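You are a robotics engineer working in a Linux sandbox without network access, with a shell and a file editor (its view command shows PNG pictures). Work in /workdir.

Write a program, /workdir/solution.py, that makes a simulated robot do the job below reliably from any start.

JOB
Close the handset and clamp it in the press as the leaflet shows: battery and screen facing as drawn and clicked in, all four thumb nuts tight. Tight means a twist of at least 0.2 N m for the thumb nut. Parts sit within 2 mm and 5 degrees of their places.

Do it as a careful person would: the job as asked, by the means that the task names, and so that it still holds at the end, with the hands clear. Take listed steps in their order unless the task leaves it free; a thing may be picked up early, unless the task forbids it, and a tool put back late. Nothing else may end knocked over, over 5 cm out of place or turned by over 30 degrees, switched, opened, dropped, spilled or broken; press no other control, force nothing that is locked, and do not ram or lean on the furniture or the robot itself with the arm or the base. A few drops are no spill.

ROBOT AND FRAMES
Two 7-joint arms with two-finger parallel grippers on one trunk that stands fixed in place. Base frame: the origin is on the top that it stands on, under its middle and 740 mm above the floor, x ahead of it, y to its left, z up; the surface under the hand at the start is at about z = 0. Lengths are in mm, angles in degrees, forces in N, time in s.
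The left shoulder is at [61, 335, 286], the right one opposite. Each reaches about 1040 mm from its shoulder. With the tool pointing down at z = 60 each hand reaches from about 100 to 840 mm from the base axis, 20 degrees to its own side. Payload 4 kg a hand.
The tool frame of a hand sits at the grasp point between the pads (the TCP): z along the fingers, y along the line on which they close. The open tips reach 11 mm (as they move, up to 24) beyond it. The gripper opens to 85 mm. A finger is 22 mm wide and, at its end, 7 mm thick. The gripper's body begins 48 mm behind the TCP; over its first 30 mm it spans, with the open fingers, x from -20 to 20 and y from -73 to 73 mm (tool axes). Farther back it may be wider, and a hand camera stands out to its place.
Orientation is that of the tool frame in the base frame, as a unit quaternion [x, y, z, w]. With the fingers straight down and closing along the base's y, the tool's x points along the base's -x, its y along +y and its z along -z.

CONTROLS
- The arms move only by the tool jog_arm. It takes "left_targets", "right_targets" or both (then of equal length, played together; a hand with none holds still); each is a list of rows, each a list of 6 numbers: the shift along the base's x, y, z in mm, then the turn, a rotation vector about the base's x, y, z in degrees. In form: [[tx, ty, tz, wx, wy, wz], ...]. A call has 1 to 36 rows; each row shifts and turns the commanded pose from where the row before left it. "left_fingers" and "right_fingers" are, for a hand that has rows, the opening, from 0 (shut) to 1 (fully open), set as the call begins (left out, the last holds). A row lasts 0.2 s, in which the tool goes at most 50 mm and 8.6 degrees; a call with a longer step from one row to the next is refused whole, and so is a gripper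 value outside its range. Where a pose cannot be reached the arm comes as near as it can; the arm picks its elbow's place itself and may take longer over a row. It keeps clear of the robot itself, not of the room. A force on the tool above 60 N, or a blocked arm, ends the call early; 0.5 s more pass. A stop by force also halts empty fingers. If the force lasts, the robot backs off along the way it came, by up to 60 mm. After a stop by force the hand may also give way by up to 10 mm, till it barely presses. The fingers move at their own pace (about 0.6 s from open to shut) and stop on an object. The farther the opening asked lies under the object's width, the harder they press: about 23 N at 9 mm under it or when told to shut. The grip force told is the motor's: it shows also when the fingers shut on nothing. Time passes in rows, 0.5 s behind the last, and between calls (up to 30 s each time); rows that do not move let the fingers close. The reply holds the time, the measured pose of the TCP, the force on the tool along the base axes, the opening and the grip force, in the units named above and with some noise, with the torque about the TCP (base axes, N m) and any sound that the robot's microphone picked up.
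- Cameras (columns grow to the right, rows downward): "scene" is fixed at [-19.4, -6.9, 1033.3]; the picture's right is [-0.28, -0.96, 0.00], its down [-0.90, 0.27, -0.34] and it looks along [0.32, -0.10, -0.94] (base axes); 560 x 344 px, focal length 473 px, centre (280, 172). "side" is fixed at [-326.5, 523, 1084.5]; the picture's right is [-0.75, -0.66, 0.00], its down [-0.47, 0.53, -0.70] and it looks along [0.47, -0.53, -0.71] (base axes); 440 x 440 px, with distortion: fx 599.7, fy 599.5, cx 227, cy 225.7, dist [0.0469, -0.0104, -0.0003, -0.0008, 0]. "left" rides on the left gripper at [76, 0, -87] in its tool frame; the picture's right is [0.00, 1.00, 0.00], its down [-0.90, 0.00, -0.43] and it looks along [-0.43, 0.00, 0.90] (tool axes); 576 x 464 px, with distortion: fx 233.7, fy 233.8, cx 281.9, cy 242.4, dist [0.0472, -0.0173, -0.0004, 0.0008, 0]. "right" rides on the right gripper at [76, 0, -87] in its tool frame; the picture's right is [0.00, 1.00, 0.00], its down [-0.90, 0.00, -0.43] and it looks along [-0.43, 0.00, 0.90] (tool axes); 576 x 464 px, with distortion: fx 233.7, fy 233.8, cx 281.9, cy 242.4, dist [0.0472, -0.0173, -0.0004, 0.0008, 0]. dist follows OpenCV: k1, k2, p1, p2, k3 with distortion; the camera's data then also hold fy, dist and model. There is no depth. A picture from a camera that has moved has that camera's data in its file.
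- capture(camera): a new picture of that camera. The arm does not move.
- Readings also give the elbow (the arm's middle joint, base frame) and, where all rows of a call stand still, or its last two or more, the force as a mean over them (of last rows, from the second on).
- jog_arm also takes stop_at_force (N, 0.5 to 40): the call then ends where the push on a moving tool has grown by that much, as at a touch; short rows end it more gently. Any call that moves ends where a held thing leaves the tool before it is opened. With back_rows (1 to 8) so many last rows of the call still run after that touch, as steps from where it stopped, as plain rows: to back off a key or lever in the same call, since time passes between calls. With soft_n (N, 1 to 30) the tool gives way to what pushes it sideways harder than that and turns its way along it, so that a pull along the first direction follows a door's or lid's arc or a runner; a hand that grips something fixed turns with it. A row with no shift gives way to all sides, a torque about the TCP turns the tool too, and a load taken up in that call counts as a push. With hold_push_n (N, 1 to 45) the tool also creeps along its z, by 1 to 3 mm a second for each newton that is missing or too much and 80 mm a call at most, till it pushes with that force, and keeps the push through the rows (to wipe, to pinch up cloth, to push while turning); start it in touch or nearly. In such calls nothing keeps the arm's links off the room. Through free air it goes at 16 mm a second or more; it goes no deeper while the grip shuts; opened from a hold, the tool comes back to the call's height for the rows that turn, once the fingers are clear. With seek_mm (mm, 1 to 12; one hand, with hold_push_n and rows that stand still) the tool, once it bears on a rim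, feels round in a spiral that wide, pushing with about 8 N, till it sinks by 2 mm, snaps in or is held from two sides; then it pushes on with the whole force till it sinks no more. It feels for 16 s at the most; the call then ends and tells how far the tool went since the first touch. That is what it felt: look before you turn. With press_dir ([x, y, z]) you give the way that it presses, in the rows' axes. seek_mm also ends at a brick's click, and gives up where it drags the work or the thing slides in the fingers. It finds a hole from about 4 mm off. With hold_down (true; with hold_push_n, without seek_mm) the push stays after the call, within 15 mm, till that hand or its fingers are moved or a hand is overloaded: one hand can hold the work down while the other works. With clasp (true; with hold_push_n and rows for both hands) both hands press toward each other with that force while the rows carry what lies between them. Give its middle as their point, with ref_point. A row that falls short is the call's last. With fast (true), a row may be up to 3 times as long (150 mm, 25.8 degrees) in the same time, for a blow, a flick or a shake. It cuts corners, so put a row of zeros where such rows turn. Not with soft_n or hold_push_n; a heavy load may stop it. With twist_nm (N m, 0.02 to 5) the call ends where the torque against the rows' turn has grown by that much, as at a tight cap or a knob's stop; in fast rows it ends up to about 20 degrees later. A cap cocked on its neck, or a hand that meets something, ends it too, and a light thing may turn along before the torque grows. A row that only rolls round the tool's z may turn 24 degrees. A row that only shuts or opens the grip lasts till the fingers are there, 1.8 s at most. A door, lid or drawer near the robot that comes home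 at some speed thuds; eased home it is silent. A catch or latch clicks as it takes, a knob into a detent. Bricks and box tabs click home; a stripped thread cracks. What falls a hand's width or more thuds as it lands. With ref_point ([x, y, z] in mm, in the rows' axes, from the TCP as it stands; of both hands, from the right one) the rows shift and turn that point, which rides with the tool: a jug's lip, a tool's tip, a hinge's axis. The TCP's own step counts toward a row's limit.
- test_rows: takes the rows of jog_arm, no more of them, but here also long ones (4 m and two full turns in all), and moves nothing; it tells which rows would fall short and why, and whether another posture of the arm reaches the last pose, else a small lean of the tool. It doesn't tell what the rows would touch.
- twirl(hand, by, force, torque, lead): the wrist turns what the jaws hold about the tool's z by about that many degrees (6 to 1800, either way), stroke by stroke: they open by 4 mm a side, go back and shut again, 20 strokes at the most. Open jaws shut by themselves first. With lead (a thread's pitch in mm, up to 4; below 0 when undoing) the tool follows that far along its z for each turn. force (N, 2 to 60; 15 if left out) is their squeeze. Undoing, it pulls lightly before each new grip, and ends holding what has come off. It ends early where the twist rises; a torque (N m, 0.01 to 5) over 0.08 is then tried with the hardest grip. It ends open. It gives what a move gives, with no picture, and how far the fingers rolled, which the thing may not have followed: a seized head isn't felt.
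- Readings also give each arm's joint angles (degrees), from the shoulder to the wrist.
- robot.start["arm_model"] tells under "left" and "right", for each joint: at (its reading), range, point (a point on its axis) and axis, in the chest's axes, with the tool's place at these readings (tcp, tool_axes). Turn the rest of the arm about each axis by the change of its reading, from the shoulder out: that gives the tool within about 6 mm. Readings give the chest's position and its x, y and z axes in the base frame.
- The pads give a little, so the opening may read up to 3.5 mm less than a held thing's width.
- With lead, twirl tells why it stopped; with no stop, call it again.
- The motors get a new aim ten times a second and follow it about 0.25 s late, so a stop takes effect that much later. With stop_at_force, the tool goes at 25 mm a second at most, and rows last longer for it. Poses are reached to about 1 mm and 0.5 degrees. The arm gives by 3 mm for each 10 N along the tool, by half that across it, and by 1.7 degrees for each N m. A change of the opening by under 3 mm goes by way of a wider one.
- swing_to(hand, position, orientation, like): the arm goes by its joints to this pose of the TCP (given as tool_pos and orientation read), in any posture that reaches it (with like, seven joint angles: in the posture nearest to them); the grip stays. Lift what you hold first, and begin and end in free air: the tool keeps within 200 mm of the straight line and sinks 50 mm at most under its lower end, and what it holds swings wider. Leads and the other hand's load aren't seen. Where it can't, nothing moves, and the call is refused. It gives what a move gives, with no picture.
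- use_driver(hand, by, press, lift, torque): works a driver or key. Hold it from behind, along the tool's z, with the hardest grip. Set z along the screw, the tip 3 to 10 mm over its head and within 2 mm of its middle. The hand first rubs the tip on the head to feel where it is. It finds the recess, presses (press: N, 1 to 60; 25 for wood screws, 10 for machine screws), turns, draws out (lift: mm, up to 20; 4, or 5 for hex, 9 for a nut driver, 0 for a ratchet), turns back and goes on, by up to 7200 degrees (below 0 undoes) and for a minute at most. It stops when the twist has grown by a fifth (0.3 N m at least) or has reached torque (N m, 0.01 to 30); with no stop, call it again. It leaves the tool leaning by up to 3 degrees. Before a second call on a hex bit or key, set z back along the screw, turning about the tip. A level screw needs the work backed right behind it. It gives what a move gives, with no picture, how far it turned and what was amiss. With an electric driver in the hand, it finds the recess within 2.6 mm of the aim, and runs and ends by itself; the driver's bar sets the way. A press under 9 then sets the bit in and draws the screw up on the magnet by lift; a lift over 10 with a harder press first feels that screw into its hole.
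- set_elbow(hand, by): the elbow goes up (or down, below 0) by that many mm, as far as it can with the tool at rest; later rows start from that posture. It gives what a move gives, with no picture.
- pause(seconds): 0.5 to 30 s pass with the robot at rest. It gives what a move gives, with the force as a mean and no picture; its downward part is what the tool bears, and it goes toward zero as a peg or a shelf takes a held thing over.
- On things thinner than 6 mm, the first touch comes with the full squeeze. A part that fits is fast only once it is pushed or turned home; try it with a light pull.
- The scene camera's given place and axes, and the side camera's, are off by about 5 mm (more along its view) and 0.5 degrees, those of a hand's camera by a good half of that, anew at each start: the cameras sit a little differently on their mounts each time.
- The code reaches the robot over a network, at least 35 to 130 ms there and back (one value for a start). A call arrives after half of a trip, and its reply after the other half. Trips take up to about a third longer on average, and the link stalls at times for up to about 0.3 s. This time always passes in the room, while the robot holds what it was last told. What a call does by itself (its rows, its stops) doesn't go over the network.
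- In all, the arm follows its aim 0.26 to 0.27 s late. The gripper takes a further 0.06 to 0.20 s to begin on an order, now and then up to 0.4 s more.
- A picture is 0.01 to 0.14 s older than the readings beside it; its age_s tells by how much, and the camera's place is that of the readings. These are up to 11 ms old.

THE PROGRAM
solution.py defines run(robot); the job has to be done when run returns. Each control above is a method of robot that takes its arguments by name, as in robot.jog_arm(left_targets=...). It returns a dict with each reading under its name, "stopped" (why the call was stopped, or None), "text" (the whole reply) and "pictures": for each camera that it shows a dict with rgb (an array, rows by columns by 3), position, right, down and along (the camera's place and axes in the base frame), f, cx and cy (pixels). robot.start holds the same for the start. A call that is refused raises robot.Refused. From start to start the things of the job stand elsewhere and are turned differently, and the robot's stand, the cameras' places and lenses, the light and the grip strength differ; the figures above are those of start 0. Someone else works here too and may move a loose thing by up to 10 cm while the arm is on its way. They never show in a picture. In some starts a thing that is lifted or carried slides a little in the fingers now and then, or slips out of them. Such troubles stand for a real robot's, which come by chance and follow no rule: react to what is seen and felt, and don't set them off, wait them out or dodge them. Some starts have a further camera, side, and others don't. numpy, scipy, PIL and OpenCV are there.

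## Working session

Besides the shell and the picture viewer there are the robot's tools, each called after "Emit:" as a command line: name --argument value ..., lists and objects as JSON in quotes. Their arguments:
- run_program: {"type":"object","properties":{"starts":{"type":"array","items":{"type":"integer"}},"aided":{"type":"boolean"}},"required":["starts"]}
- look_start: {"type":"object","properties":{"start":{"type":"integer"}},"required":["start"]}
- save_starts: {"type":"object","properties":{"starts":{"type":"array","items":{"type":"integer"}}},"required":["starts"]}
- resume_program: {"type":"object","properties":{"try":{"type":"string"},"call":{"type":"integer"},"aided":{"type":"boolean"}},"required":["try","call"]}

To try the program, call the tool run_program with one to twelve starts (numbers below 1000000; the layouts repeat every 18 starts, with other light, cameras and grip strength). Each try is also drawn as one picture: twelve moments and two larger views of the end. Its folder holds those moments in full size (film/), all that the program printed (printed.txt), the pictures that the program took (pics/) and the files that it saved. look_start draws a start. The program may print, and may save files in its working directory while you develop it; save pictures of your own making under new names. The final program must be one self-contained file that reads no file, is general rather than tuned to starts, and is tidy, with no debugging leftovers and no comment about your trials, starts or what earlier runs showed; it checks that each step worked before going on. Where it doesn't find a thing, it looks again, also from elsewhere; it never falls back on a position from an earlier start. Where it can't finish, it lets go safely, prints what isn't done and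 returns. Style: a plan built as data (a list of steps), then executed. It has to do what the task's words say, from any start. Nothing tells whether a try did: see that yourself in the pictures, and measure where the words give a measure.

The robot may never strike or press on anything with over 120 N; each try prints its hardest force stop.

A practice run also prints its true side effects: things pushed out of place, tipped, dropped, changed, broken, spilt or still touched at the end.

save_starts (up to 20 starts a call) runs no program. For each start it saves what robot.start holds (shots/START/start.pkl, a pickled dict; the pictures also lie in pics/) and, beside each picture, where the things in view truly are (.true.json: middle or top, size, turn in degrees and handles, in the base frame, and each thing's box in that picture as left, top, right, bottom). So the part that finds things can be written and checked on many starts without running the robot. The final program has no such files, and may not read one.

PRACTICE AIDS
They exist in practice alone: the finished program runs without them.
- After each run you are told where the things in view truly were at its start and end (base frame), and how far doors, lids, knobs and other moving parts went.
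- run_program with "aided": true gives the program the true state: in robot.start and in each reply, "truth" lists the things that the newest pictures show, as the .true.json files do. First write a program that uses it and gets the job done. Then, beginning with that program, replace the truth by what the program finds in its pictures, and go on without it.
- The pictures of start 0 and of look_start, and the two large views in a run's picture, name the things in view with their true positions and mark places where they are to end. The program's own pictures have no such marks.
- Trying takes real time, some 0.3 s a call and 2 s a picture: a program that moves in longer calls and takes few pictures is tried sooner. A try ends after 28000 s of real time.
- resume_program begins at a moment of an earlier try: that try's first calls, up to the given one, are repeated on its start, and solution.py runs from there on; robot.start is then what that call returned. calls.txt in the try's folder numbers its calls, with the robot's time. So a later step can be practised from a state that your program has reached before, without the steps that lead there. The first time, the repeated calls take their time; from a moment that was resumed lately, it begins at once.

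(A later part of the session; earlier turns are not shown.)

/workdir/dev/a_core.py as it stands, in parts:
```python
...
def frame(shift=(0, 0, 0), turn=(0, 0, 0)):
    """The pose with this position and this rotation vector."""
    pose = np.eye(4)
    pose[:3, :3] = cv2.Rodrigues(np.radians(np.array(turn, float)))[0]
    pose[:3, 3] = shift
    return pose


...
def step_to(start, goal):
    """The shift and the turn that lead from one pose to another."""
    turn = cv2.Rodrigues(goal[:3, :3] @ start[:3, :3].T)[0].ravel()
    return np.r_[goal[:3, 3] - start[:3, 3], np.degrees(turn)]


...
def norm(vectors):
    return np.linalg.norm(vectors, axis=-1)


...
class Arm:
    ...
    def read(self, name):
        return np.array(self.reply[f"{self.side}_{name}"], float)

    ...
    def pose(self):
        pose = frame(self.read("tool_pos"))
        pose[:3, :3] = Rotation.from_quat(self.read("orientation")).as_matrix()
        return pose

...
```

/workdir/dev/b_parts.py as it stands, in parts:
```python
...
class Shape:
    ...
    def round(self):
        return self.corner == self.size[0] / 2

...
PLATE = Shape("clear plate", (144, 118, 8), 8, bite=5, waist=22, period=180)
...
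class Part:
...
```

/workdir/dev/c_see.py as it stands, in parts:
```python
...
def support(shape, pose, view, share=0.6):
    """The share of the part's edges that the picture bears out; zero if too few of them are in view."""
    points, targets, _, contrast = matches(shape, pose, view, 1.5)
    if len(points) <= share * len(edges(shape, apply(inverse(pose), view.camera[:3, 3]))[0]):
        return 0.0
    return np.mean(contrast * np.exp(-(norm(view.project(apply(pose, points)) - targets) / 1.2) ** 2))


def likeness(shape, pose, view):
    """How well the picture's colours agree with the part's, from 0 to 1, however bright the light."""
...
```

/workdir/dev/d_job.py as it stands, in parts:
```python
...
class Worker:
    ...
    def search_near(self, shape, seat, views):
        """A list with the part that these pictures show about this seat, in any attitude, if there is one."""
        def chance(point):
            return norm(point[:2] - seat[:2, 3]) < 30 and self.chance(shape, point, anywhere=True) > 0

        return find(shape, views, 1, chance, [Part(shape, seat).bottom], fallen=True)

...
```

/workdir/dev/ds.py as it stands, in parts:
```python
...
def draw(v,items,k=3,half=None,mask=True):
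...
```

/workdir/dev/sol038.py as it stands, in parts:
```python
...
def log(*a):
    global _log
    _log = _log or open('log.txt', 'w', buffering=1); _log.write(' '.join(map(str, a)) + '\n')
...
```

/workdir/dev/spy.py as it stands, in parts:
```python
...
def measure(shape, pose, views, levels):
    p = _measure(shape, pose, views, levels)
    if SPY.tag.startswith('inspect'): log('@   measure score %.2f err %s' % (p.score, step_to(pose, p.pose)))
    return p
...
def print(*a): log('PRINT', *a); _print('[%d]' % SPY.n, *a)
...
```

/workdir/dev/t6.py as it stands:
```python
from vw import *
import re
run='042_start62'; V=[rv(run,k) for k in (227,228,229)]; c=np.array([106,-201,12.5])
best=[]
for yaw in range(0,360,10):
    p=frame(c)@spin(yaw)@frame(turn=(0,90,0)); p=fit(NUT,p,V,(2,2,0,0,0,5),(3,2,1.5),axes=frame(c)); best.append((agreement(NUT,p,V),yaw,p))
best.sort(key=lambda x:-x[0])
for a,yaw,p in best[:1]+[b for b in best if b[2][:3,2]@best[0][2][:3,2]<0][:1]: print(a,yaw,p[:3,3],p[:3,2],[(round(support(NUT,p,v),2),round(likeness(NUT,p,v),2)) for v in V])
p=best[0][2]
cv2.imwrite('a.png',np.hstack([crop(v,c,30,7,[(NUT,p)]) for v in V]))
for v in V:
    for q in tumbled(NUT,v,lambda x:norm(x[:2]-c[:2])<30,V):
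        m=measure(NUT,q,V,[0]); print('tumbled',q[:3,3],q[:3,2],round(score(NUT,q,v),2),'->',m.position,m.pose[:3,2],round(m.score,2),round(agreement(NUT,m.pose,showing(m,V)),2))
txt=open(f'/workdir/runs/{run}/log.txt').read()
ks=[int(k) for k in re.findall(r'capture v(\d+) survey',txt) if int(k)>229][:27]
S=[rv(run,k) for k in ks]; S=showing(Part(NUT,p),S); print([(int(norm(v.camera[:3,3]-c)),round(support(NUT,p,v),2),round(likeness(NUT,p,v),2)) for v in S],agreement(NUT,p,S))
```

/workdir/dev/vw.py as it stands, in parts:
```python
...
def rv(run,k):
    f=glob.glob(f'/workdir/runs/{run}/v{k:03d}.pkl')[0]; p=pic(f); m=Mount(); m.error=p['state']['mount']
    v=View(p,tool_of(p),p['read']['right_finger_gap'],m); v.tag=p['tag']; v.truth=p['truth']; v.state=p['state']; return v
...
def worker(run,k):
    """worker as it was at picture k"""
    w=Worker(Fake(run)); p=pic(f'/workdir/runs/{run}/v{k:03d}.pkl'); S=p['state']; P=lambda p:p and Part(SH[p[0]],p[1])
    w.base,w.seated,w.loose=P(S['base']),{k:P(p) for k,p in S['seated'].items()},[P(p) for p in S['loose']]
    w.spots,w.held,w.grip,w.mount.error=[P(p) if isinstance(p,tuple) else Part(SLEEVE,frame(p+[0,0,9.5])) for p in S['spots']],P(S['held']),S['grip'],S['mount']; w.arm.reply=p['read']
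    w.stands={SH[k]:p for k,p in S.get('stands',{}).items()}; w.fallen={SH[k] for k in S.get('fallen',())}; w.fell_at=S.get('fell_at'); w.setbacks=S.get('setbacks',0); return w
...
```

```bash
cd /workdir/dev; cat falls.py p20.py ed.py q3.py; cat spy.py | head -80; ls /workdir/runs | tr '\n' ' '
```

```text
import sys,re; sys.path.insert(0,'/workdir/dev')
from vw import *
def falls(pattern='0[34][09]_start*'):
    """(run, shape, true centre, tilt, yaw, indices of the survey's pictures, first picture, where the hand was)"""
    out=[]
    for d in sorted(glob.glob('/workdir/runs/'+pattern),key=lambda d:(d.split('_start')[0],int(d.split('start')[1]))):
        run=d.split('/')[-1]; txt=open(d+'/log.txt').read()
        for m in re.finditer('DROPPED',txt):
            block=txt[m.end():]; name=block.split(' at')[0].strip(); block=block.split('\n===')[0]
            ks=[int(k) for k in re.findall(r'capture v(\d+) survey',block.split('@ survey')[0])]; k0=int(re.search(r'capture v(\d+)',block)[1])
            old=[t['centre'] for k in range(k0-1,max(k0-30,0),-1) for t in pic(f'{d}/v{k:03d}.pkl')['truth'] or [] if NAMES.get(t['name']) is SH[name]]
            p=pic(f'{d}/v{k0:03d}.pkl'); T=[t for k in [k0]+ks for t in pic(f'{d}/v{k:03d}.pkl')['truth'] if NAMES.get(t['name']) is SH[name]]
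            if SH[name].bore: T=[t for t in T if min(norm(np.subtract(t['centre'],o)) for o in old)>3]
            if T: out.append((run,SH[name],np.array(T[0]['centre']),T[0].get('tilt',0),T[0]['yaw']+90,ks,k0,np.array(p['read']['right_tool_pos'])))
    return out
def cached():
    if not os.path.exists('falls.pkl'): pickle.dump([(f[0],f[1].name,*f[2:]) for f in falls()],open('falls.pkl','wb'))
    return [(f[0],SH[f[1]],*f[2:]) for f in pickle.load(open('falls.pkl','rb'))]
if __name__=='__main__':
    ims=[]
    for run,sh,c,tilt,yaw,ks,k0,at in cached():
        if run[:3]=='040' and ks and (tilt>5):
            print(run,sh.name,c,tilt,yaw,ks[:3],len(ks))
            v=min((rv(run,k) for k in ks[:11]),key=lambda v:norm(v.camera[:3,3]-c)+500*(not v.shows(v.project(c))))
            im=cv2.resize(crop(v,c,100 if sh is PLATE else 45,4),(300,300),interpolation=cv2.INTER_AREA); cv2.putText(im,f'{run[9:]} t{tilt}',(5,20),0,.7,(0,255,255),2); ims.append(im)
    ims=(ims+[ims[0]*0]*20)[:20]; cv2.imwrite('a.png',np.vstack([np.hstack(ims[i:i+5]) for i in range(0,20,5)]))
from falls import *
from multiprocessing import Pool
def one(f):
    run,sh,c,tilt,yaw,ks,k0,at=f; sh=SH[sh.name]; t=time.time()
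    if len(ks)<11: return ''
    w=worker(run,ks[0]); V=[rv(run,k) for k in ks[:11]]; w.loose=[]
    levels=(0,5,14,w.deck,19,w.deck+GUIDE_TOP,w.stack)
    n=sh.count-sum(p.shape is sh for p in w.seated.values())
    F=find(sh,V,n+2,functools.partial(w.chance,sh,anywhere=True),levels,True)
    T=[np.array(x['centre']) for v in V for x in v.truth if NAMES.get(x['name']) is sh]
    cen=lambda p: apply(p.pose,[0,0,13]) if sh is PLATE else p.position
    hit=[p for p in F if norm(cen(p)-c)<8]; false=[p for p in F if min(norm(cen(p)-x) for x in T)>8]
    ang=lambda p: np.degrees(np.arccos(np.clip(p.pose[2,2],-1,1)))
    s=''.join(' err %s tilt %.0f yaw %.0f sc %.2f n%d'%((cen(p)-c).round(1),ang(p),(azimuth(p.pose[:3,0])-yaw+90)%180-90 if not sh.bore else 0,p.score,len(p.views)) for p in hit[:1]) or ' MISSED'
    return '%s %s t%d:%s | false %s %.0fs'%(run[2:3]+'/'+run[9:],sh.name[-7:],tilt,s,[('%.2f'%p.score,len(p.views)) for p in false],time.time()-t)
if __name__=='__main__':
    F=[f for f in cached() if eval(sys.argv[1],dict(globals(),run=f[0],sh=f[1],tilt=f[3]))]
    for x in Pool(2).imap(one,F): x and print(x,flush=True)
def sub(f,a,b):
    s=open(f).read(); assert s.count(a)==1,(f,s.count(a),a); open(f,'w').write(s.replace(a,b))
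def span(f,a,b,new):
    s=open(f).read(); i=s.index(a); j=s.index(b,i) if b else len(s); open(f,'w').write(s[:i]+new+s[j:])
from falls import *
from multiprocessing import Pool
def load(run,k):
    w=worker(run,k); S=pickle.load(open(sorted(glob.glob(f'/workdir/runs/{run}/state*.pkl'))[1],'rb'))
    w.stands={SH[n]:p for n,p in S['loose'] if SH[n].flat}; w.spots=[p for p in w.spots if not p.shape.flat]; return w
def one(f):
    run,sh,c,tilt,yaw,ks,k0,at=f; sh=SH[sh.name]
    if len(ks)<11: return ''
    w=load(run,ks[0]); V=[rv(run,k) for k in ks[:11]]; w.loose=[]; w.held=None
    fn=f'cand/p_{run}_{k0}.pkl'
    if not os.path.exists(fn):
        F=find(sh,V,1,lambda p:norm(p[:2]-c[:2])<30,(0,5,14,w.deck,w.deck+GUIDE_TOP,w.stack),True); pickle.dump(F[0].pose if F else None,open(fn,'wb'))
    pose=pickle.load(open(fn,'rb'))
    if pose is None: return run+' MISSED'
    part=Part(sh,pose); w.loose=[part]; t=time.time(); G=list(grips(part)); t1=time.time()-t; o=next(w.ranked(G,coming),None); t2=time.time()-t
    s='%s %s t%d: %d grips %.1f/%.1fs '%(run[2:3]+'/'+run[9:],sh.name[-7:],tilt,len(G),t1,t2)
    if not o: return s+'NONE'
    s+='cost %.0f span %.1f gap %.0f bite %.1f askew %.0f tilt %.0f roll %.0f'%(o.cost,sh.span(o.grip),o.gap,o.bite,sh.askew(o.grip),slope(o.tool),np.degrees(np.arcsin(o.tool[2,1])))
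    w.loose=[]; w.held,w.grip=part,o.grip
    P=[x for seat in w.free_seats(sh) for x in itertools.islice(w.placements(sh,w.grip,[(0,seat)]),1)]
    return s+' | %d seats'%len(P)+''.join(' first: slope %.0f tool %.0f'%(slope(x.part.pose),slope(x.tool)) for x in P[:1])
if __name__=='__main__':
    F=[f for f in cached() if eval(sys.argv[1],dict(globals(),run=f[0],sh=f[1],tilt=f[3]))]
    for x in Pool(2).imap(one,F): x and print(x,flush=True)


# ---- development wrappers: log every step and compare with the truth
_run = run
def _truth(shape, point):
    T = [p for p in true_parts(SPY.truth or []) if p.shape is shape]
    return min(T, key=lambda p: norm(p.position - point)) if T else None
def _cmp(shape, pose):
    t = _truth(shape, pose[:3, 3])
    if t is None: return 'at %s slope %.1f' % (pose[:3, 3], slope(pose))
    if shape is PLATE: t.pose[2, 3] += 0
    return 'at %s slope %.1f err %s yaw %.1f ttilt %d' % (pose[:3, 3], slope(pose), pose[:3, 3] - t.position, 0 if shape.bore else (azimuth(pose[:3, 0]) - azimuth(t.pose[:3, 0]) + shape.period / 2) % shape.period - shape.period / 2, t.tilt)
def _wrap(name, after=None):
    f = getattr(Worker, name)
    def g(w, *a, **k):
        old = SPY.tag; SPY.tag = name + ' ' + ' '.join(getattr(x, 'shape', x).name for x in a + (w.held,) if isinstance(x, (Shape, Part))); SPY.worker = w
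        before = None if w.grip is None else w.grip.copy(); t = time.process_time()
        try: r = f(w, *a, **k)
        except Setback as e: log('SETBACK in', name, e); raise
        finally: SPY.tag = old
        if after: log('@', name, after(w, a, r, before), 'cpu %.1f' % (time.process_time() - t))
        return r
    setattr(Worker, name, g)
_wrap('find_press', lambda w, a, r, b: _cmp(BASE, w.base.pose) + ' mount %s sup %s' % (step_to(np.eye(4), w.mount.error), [round(float(support(BASE, w.base.pose, v)), 2) for v in w.base.views]))
_wrap('survey', lambda w, a, r, b: '\n' + '\n'.join('@    %s %s slope %.0f score %.2f n%d' % (p.shape.name, p.position, slope(p.pose), p.score, len(p.views)) for p in w.loose))
_wrap('confirm', lambda w, a, r, b: a[0].shape.name + ' ' + _cmp(a[0].shape, a[0].pose))
_wrap('gauge', lambda w, a, r, b: w.held.shape.name + ' change %s ' % step_to(inverse(b), inverse(w.grip)) + _cmp(w.held.shape, w.arm.pose @ inverse(w.grip)))
_wrap('inspect', lambda w, a, r, b: a[0].name + (' off %s ' % step_to(a[1], r.pose) + _cmp(a[0], r.pose) if r else ' NOT SEEN'))
_wrap('lower', lambda w, a, r, b: 'short %.1f' % r)
_wrap('check_press', lambda w, a, r, b: _cmp(BASE, w.base.pose))
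ATTEMPTS = 6
for _n in ('pick', 'bring', 'set_aside', 'recover'): _wrap(_n, lambda w, a, r, b: '')
_measure = measure
def measure(shape, pose, views, levels):
    p = _measure(shape, pose, views, levels)
    if SPY.tag.startswith('inspect'): log('@   measure score %.2f err %s' % (p.score, step_to(pose, p.pose)))
    return p
_carry = carry_out
def carry_out(worker, step):
    log('=== %s  (call %d, t %.0f)' % (step.title, SPY.n, SPY.last['clock'])); SPY.worker = worker
    pickle.dump(dump_state(worker, step), open('state%03d.pkl' % SPY.n, 'wb'))
    return _carry(worker, step)
def dump_state(w, step=None):
    P = lambda p: p and (p.shape.name, p.pose.copy())
    return dict(step=step and PLAN.index(step), base=P(w.base), seated={k: P(p) for k, p in w.seated.items()}, loose=[P(p) for p in w.loose], spots=[P(p) for p in w.spots], stands={k.name: p for k, p in w.stands.items()}, fallen=[s.name for s in w.fallen], fell_at=w.fell_at, setbacks=w.setbacks, held=P(w.held), grip=w.grip, mount=w.mount.error)
_print = print
def print(*a): log('PRINT', *a); _print('[%d]' % SPY.n, *a)
def run(robot):
    global SPY
    SPY = Spy(robot); SPY.dump = dump_state
    try: _run(SPY)
    except Exception: log(traceback.format_exc()); raise
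004_start2 005_start2 006_start2 007_start2 008_start2 009_start2 010_start2 011_start0 011_start1 011_start7 012_start0 012_start1 012_start3 012_start5 012_start6 012_start7 013_start10 013_start11 013_start12 013_start13 013_start14 013_start15 013_start16 013_start17 013_start2 013_start4 013_start8 013_start9 014_start0 014_start1 014_start2 014_start7 015_start2 016_start2 017_start2 018_start2 019_start2 020_start2 021_start0 021_start1 021_start2 021_start7 022_start0 022_start1 022_start10 022_start11 022_start12 022_start17 022_start3 022_start4 022_start5 022_start6 022_start8 022_start9 023_start0 023_start1 023_start12 023_start13 023_start14 023_start15 023_start16 023_start17 023_start2 023_start3 023_start7 023_start9 024_start17 025_start17 026_start17 027_start17 028_start17 029_start16 030_start16 031_start0 032_start0 033_start0 034_start0 035_start12 036_start0 037_start0 038_start1 038_start16 038_start17 038_start40 038_start41 038_start42 038_start44 038_start46 038_start47 038_start52 038_start53 038_start9 039_start0 039_start1 039_start10 039_start13 039_start14 039_start2 039_start3 039_start4 039_start5 039_start6 039_start7 039_start8 040_start18 040_start19 040_start20 040_start21 040_start22 040_start23 040_start24 040_start25 040_start26 040_start27 041_start54 041_start55 041_start56 041_start57 041_start58 041_start59 041_start60 041_start61 042_start62 042_start63 042_start64 042_start65 042_start66 042_start67 042_start68 042_start69 042_start70 042_start71 
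```

```bash
cd /workdir/runs/042_start71; ls | grep -v "^v[0-9]\|^state" ; grep -n "===\|SETBACK\|PRINT\|DROPPED" log.txt | cut -c1-160 | tail -50
```

```text
calls.txt
film
film.png
log.txt
pics
printed.txt
solution.py
start.pkl
1:=== find the press and the parts  (call 0, t 0)
70:=== lay the blue pad on the base  (call 52, t 74)
121:=== lay the open handset on the pad  (call 93, t 149)
157:=== click the battery in  (call 119, t 177)
204:=== click the screen in  (call 153, t 218)
248:=== lay the red pad on the screen  (call 184, t 255)
278:=== put sleeve 1 on its stud  (call 205, t 277)
304:=== put sleeve 2 on its stud  (call 224, t 306)
336:=== put sleeve 3 on its stud  (call 249, t 349)
362:=== put sleeve 4 on its stud  (call 268, t 382)
388:=== lay the clear plate on  (call 287, t 416)
404:DROPPED clear plate at [  52.9 -217.9  104.9]
405:SETBACK in bring test drop
406:PRINT lay the clear plate on: test drop
508:PRINT lay the clear plate on: the clear plate is not seen in its place
668:PRINT lay the clear plate on: the clear plate is not seen in its place
822:PRINT lay the clear plate on: the clear plate is not seen in its place
977:PRINT lay the clear plate on: the clear plate is not seen in its place
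984:PRINT Not done: lay the clear plate on; screw on nut 1; screw on nut 2; screw on nut 3; screw on nut 4
```

```bash
cd /workdir/runs/042_start71; sed -n 486,560p log.txt | sed -E 's/ J\[[^]]*\] E\[[^]]*\]//' | grep -v pause | cut -c1-170; for n in 668 822 977; do sed -n $((n-8)),${n}p log.txt | grep "@\|capture" | cut -c1-150; done
```

```text
  #366 capture v072 gauge clear plate
@ gauge clear plate change [ 0.1  0.1 -1.2 -0.2 -0.2  0.1] at [ 345.7 -106.4   92.7] slope 0.3 err [-0.3 -0.4  1.7] yaw -0.2 ttilt 1 cpu 0.0
  #367 jog_a targ=1 t538/815 [343.7, -104.5, 96.2] h0.3 tilt0.1 gap28.0 F[-1  1 -2] Tz0.04 
  #368 jog_a targ=1 t538/816 [344.7, -105.8, 96.8] h-0.0 tilt0.5 gap28.0 F[ 1  0 -3] Tz-0.03 
  #369 jog_a targ=1 t539/816 [345.6, -104.9, 97.0] h-0.0 tilt0.5 gap28.0 F[ 1 -1 -1] Tz-0.03 
  #370 jog_a targ=1 t540/817 [345.3, -104.9, 96.4] h0.5 tilt0.5 gap28.0 F[ 0  0 -1] Tz0.00 
@ bring  cpu 30.5
  #371 jog_a targ=8 stop=7 t542/819 [344.7, -104.1, 79.9] h0.5 tilt0.3 gap28.0 F[-1  0  0] Tz-0.04 stopped in row 8 (right hand): the force on the tool changed by as much
@ lower short 1.6 cpu 0.0
  #372 jog_a targ=1 fing=36 t543/819 [344.7, -104.1, 79.8] h0.5 tilt0.3 gap36.3 F[1 0 1] Tz-0.02 
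  #373 jog_a targ=2 t544/820 [344.1, -103.6, 128.5] h0.5 tilt0.4 gap36.3 F[1 0 0] Tz0.00 
  #374 jog_a targ=12 fing=85 t547/821 [345.2, -150.9, 109.6] h90.2 tilt0.0 gap85.5 F[ 0  0 -1] Tz0.01 
  #376 capture v073 inspect clear plate
  #377 jog_a targ=14 fing=85 t552/824 [302.0, -93.7, 109.3] h-15.1 tilt0.5 gap85.5 F[ 0 -1  0] Tz0.00 
  #379 capture v074 inspect clear plate
  #380 jog_a targ=8 fing=85 t555/826 [313.9, -137.1, 110.9] h45.2 tilt0.2 gap85.5 F[0 0 0] Tz0.00 
  #382 capture v075 inspect clear plate
@   measure score 0.35 err [-0.5  0.7  0.   0.   0.  -0.3]
@ inspect clear plate NOT SEEN cpu 0.5
PRINT lay the clear plate on: the clear plate is not seen in its place
  #384 jog_a targ=1 fing=85 t559/830 [313.8, -137.2, 110.8] h45.0 tilt0.2 gap85.5 F[0 0 0] Tz-0.02 
  #385 jog_a targ=10 stop=10 t562/831 [313.5, -137.4, 159.7] h45.0 tilt0.2 gap85.5 F[ 0 -1  0] Tz0.03 
@ recover  cpu 0.0
  #387 capture v076 check_press 
@ check_press at [ 345.  -105.1    8. ] slope 0.0 err [ 0.  -0.1  0. ] yaw 0.1 ttilt 0 cpu 0.0
LANDED press plate [-0.   1.1 52. ] tilt 0 yaw 90.0
  #388 jog_a targ=6 fing=85 t564/833 [345.7, -149.0, 109.0] h90.2 tilt0.5 gap85.5 F[ 1 -1 -1] Tz0.00 
  #390 capture v077 inspect clear plate
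  #391 jog_a targ=14 fing=85 t569/836 [300.2, -93.1, 110.9] h-14.9 tilt0.3 gap85.5 F[0 1 0] Tz-0.04 
  #393 capture v078 inspect clear plate
  #394 jog_a targ=8 fing=85 t572/838 [314.5, -137.8, 110.2] h45.0 tilt0.3 gap85.5 F[0 0 0] Tz0.01 
  #396 capture v079 inspect clear plate
@   measure score 0.36 err [-0.4  0.8  0.   0.   0.  -0.3]
@ inspect clear plate NOT SEEN cpu 0.5
  #397 jog_a targ=5 fing=85 t576/841 [363.6, -310.3, 130.4] h60.3 tilt0.5 gap85.5 F[0 0 0] Tz0.00 
  #399 capture v080 survey 
  #400 jog_a targ=6 fing=85 t580/844 [340.2, -285.9, 129.1] h14.9 tilt0.3 gap85.5 F[0 0 0] Tz0.02 
  #402 capture v081 survey 
  #403 jog_a targ=8 fing=85 t584/846 [353.1, -240.9, 129.9] h-45.2 tilt0.2 gap85.5 F[ 0  0 -1] Tz-0.03 
  #405 capture v082 survey 
  #406 jog_a targ=7 fing=85 t588/849 [176.0, -404.4, 233.4] h-29.9 tilt0.1 gap85.5 F[0 1 0] Tz0.01 
  #408 capture v083 survey 
  #409 jog_a targ=14 fing=85 t592/852 [175.5, -255.9, 226.8] h30.1 tilt0.2 gap85.5 F[0 0 0] Tz-0.01 
  #411 capture v084 survey 
  #412 jog_a targ=5 fing=85 t596/854 [175.7, -105.5, 228.3] h59.7 tilt0.3 gap85.5 F[0 0 1] Tz-0.02 
  #414 capture v085 survey 
  #415 jog_a targ=5 fing=85 t599/856 [224.3, 43.7, 230.7] h60.3 tilt0.5 gap85.5 F[-1  0  0] Tz0.00 
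  #417 capture v086 survey 
  #418 jog_a targ=5 fing=85 t602/859 [324.2, 187.2, 229.2] h59.7 tilt0.3 gap85.5 F[0 0 1] Tz0.00 
  #420 capture v087 survey 
  #421 jog_a targ=5 fing=85 t605/861 [385.2, 45.3, 231.7] h45.0 tilt0.2 gap85.5 F[0 0 0] Tz-0.01 
  #423 capture v088 survey 
  #424 jog_a targ=8 fing=85 t609/863 [385.9, -257.9, 231.1] h14.7 tilt0.0 gap85.5 F[ 0  0 -2] Tz-0.01 
  #426 capture v089 survey 
  #427 jog_a targ=4 fing=85 t612/865 [384.0, -402.3, 229.5] h-14.9 tilt0.4 gap85.5 F[0 1 0] Tz0.01 
  #428 set_e by=300 t613/865 [383.9, -402.4, 229.5] h-14.9 tilt0.4 gap85.5 F[0 0 0] Tz0.02 
  #520 capture v113 inspect clear plate
  #523 capture v114 inspect clear plate
@   measure score 0.36 err [ 0.2 -0.1  0.   0.   0.  -0.8]
@ inspect clear plate NOT SEEN cpu 0.5
  #654 capture v152 inspect clear plate
  #657 capture v153 inspect clear plate
@   measure score 0.37 err [ 0.3 -0.1  0.   0.   0.  -0.7]
@ inspect clear plate NOT SEEN cpu 0.3
  #789 capture v191 inspect clear plate
  #792 capture v192 inspect clear plate
@   measure score 0.47 err [ -2.1  -0.6 -15.   20.    1.8   0. ]
@   measure score 0.40 err [-1.  -0.7  0.   0.   0.   0.3]
@ inspect clear plate NOT SEEN cpu 0.5
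```

```bash
cd /workdir/dev; cat > t7.py <<'E'
from vw import *
run='042_start71'
for ks in ((73,74,75),(77,78,79),(112,113,114)):
    V=[rv(run,k) for k in ks]; w=worker(run,ks[0]); seat=w.base.pose@frame((0,0,31))
    for p in w.search_near(PLATE,seat,V)+[measure(PLATE,seat,V,[Part(PLATE,seat).bottom])]:
        print(ks,step_to(seat,p.pose).round(1),round(p.score,2),[(round(support(PLATE,p.pose,v),2),round(likeness(PLATE,p.pose,v),2)) for v in V])
        if ks[0]==73: P=globals().setdefault('PP',[]); P.append(np.hstack([cv2.resize(draw(v,[(PLATE,p.pose)],1,None,False),None,fx=.8,fy=.8) for v in V]))
cv2.imwrite('a.png',np.vstack(PP))
E
python t7.py
```

```text
(73, 74, 75) [-0.5  0.7  0.   0.   0.  -0.3] 0.35 [(np.float64(0.38), np.float64(0.99)), (np.float64(0.27), np.float64(0.97)), (np.float64(0.34), np.float64(0.99))]
(77, 78, 79) [-0.4  0.8  0.   0.   0.  -0.3] 0.36 [(np.float64(0.39), np.float64(0.99)), (np.float64(0.26), np.float64(0.98)), (np.float64(0.34), np.float64(0.98))]
(112, 113, 114) [ 0.2 -0.1  0.   0.   0.  -0.8] 0.36 [(np.float64(0.4), np.float64(0.98)), (np.float64(0.26), np.float64(0.97)), (np.float64(0.34), np.float64(0.99))]
```

View /workdir/dev/a.png

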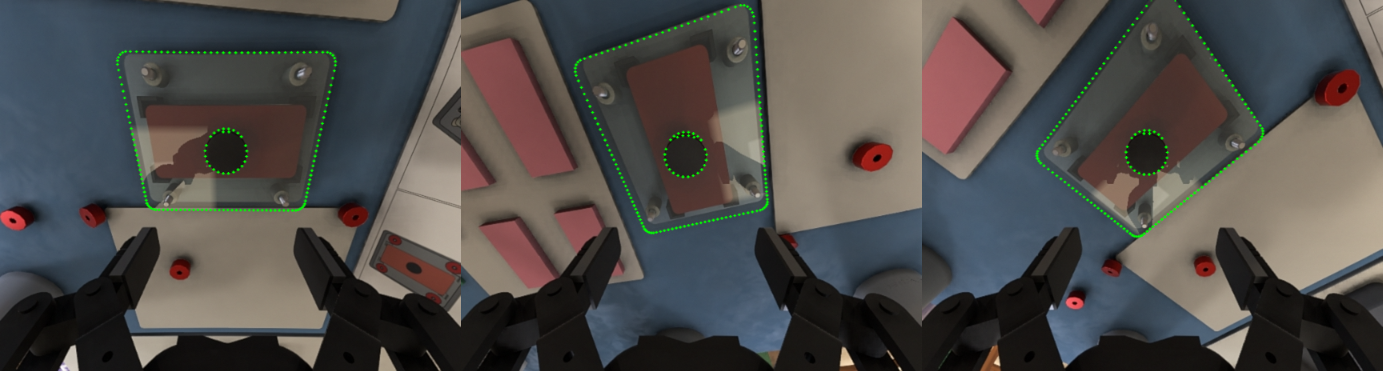

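```bash
cd /workdir/dev; cat > t8.py <<'E'
from vw import *
import re
from multiprocessing import Pool
def one(a):
    run,ks=a; V=[rv(run,k) for k in ks]; w=worker(run,ks[0]); seat=w.base.pose@frame((0,0,31))
    T=[t for v in V for t in v.truth if t['name']=='press plate']
    on=bool(T) and norm(np.subtract(T[0]['centre'],seat[:3,3]+[0,0,13]))<3
    p=measure(PLATE,seat,V,[Part(PLATE,seat).bottom])
    return '%s %d on=%d score %.2f err %s'%(run,ks[0],on,p.score,step_to(seat,p.pose).round(1))
J=[]
for d in sorted(glob.glob('/workdir/runs/04[012]_start*')):
    ks=[int(k) for k in re.findall(r'capture v(\d+) inspect clear plate',open(d+'/log.txt').read())]
    while len(ks)>=3:
        if ks[2]==ks[0]+2: J.append((d.split('/')[-1],ks[:3])); ks=ks[3:]
        else: ks=ks[1:]
for x in sorted(Pool(2).map(one,J),key=lambda s:s.split()[2]): print(x)
E
python t8.py
```

```text
040_start20 73 on=0 score 0.00 err [ 0.8 -1.2  0.   0.   0.   0.1]
040_start20 89 on=0 score 0.00 err [-0.3 -0.8  0.   0.   0.   0.1]
040_start21 68 on=0 score 0.05 err [-0.1 -0.3  0.   0.   0.  -1.4]
040_start21 84 on=0 score 0.21 err [-0.3 -0.2  0.   0.   0.   0.6]
040_start26 91 on=0 score 0.00 err [0.6 0.6 0.  0.  0.  0.1]
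040_start26 107 on=0 score 0.00 err [ 0.6 -0.9  0.   0.   0.   0. ]
040_start26 123 on=0 score 0.00 err [0.4 0.8 0.  0.  0.  0.1]
040_start27 72 on=0 score 0.00 err [ 0.3  0.3  0.   0.   0.  -1.1]
040_start27 88 on=0 score 0.00 err [ 0.7 -0.2  0.   0.   0.  -0.8]
040_start27 104 on=0 score 0.00 err [ 0.8 -0.4  0.   0.   0.   0.1]
041_start55 45 on=0 score 0.00 err [ 0.4  0.4  0.   0.   0.  -0.1]
041_start56 81 on=0 score 0.00 err [-0.5  0.5  0.   0.   0.  -0.5]
041_start56 100 on=0 score 0.00 err [-0.3  1.   0.   0.   0.  -0.7]
041_start60 45 on=0 score 0.00 err [ 0.1  0.3  0.   0.   0.  -0.4]
042_start62 70 on=0 score 0.08 err [-0.6  0.3  0.   0.   0.   0.1]
042_start63 69 on=0 score 0.09 err [-0.1  0.1  0.   0.   0.   0.1]
042_start64 54 on=0 score 0.00 err [0.4 0.3 0.  0.  0.  0.2]
042_start65 51 on=0 score 0.21 err [ 0.3  1.3  0.   0.   0.  -0.2]
042_start68 57 on=0 score 0.12 err [-0.2 -0.7  0.   0.   0.   0.1]
042_start69 50 on=0 score 0.00 err [ 0.2  0.4  0.   0.   0.  -0.1]
042_start70 53 on=0 score 0.00 err [ 0.3  0.4  0.   0.   0.  -0.1]
042_start71 57 on=0 score 0.00 err [ 0.2  1.5  0.   0.   0.  -0. ]
041_start55 59 on=1 score 0.34 err [-0.9 -0.9  0.   0.   0.   0.3]
041_start56 114 on=1 score 0.45 err [-0.8 -1.   0.   0.   0.   0.9]
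041_start60 59 on=1 score 0.55 err [-0.9 -1.1  1.2 -0.  -0.   0.1]
041_start60 63 on=1 score 0.52 err [-1.1 -1.4  0.   0.   0.  -0.2]
042_start62 107 on=1 score 0.41 err [0.9 0.8 0.  0.  0.  0.1]
042_start63 87 on=1 score 0.46 err [-0.3  0.1  0.   0.   0.   0. ]
042_start64 91 on=1 score 0.43 err [0.2 0.3 0.  0.  0.  0.1]
042_start64 95 on=1 score 0.44 err [0.2 0.5 0.  0.  0.  0.1]
042_start65 67 on=1 score 0.71 err [ 0.1  0.1  1.   0.  -0.1  0.2]
042_start68 94 on=1 score 0.42 err [ 0.1 -0.   0.   0.   0.   0.7]
042_start69 68 on=1 score 0.42 err [-0.3 -0.5  0.   0.   0.  -0.3]
042_start70 71 on=1 score 0.38 err [0.3 0.4 0.  0.  0.  0. ]
042_start71 73 on=1 score 0.35 err [-0.5  0.7  0.   0.   0.  -0.3]
042_start71 77 on=1 score 0.36 err [-0.4  0.8  0.   0.   0.  -0.3]
042_start71 112 on=1 score 0.36 err [ 0.2 -0.1  0.   0.   0.  -0.8]
042_start71 116 on=1 score 0.36 err [ 0.3 -0.1  0.   0.   0.  -0.8]
042_start71 151 on=1 score 0.37 err [ 0.3 -0.1  0.   0.   0.  -0.7]
042_start71 155 on=1 score 0.36 err [ 0.2 -0.1  0.   0.   0.  -0.9]
042_start71 190 on=1 score 0.40 err [-1.  -0.7  0.   0.   0.   0.3]
```

```bash
cd /workdir/runs; for s in "clear plate" "blue pad" "open handset" battery screen "red pad"; do echo "$s: $(grep -h -B1 "@ inspect $s off" 03[89]_*/log.txt 04*/log.txt | grep -o "score [0-9.]*" | cut -d' ' -f2 | sort -n | head -14 | tr '\n' ' ')"; done; cd /workdir/dev; python t6.py
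```

```text
clear plate: 0.22 0.24 0.25 0.25 0.28 0.33 0.34 0.35 0.35 0.36 0.36 0.38 0.38 0.38 
blue pad: 0.58 0.58 0.58 0.59 0.59 0.60 0.61 0.61 0.62 0.62 0.62 0.62 0.62 0.63 
open handset: 0.08 0.10 0.37 0.53 0.57 0.57 0.59 0.59 0.59 0.60 0.60 0.61 0.61 0.61 
battery: 0.17 0.21 0.23 0.25 0.27 0.29 0.29 0.30 0.30 0.30 0.30 0.30 0.31 0.32 
screen: 0.16 0.17 0.17 0.54 0.59 0.61 0.61 0.62 0.62 0.62 0.62 0.64 0.64 0.64 
red pad: 0.57 0.59 0.60 0.60 0.61 0.61 0.61 0.62 0.62 0.62 0.62 0.63 0.63 0.63 
0.6457728084168294 0 [ 106.17 -201.43   12.5 ] [1.   0.01 0.  ] [(np.float64(0.73), np.float64(0.4)), (np.float64(0.7), np.float64(0.4)), (np.float64(0.48), np.float64(0.25))]
0.454971210222321 130 [ 107.42 -201.14   12.5 ] [-0.68  0.74  0.  ] [(np.float64(0.47), np.float64(0.44)), (np.float64(0.45), np.float64(0.44)), (np.float64(0.45), np.float64(0.33))]
tumbled [ 115.68 -191.44   22.  ] [-1.   -0.05  0.07] 0.31 -> [ 111.31 -201.29   12.68] [-1.   -0.01  0.  ] 0.35 0.62
tumbled [ 108.15 -203.9     7.  ] [-0.78  0.33  0.53] 0.31 -> [ 104.81 -202.54   10.62] [ 0.76 -0.41 -0.51] 0.56 0.65
[(364, np.float64(0.58), np.float64(0.45)), (329, np.float64(0.6), np.float64(0.43)), (389, np.float64(0.3), np.float64(0.41)), (496, np.float64(0.33), np.float64(0.4)), (498, np.float64(0.44), np.float64(0.29)), (465, np.float64(0.38), np.float64(0.24)), (314, np.float64(0.51), np.float64(0.3)), (258, np.float64(0.33), np.float64(0.54)), (391, np.float64(0.58), np.float64(0.26)), (382, np.float64(0.38), np.float64(0.4)), (287, np.float64(0.45), np.float64(0.34)), (404, np.float64(0.5), np.float64(0.29)), (381, np.float64(0.58), np.float64(0.41))] 0.4693750430507923
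```

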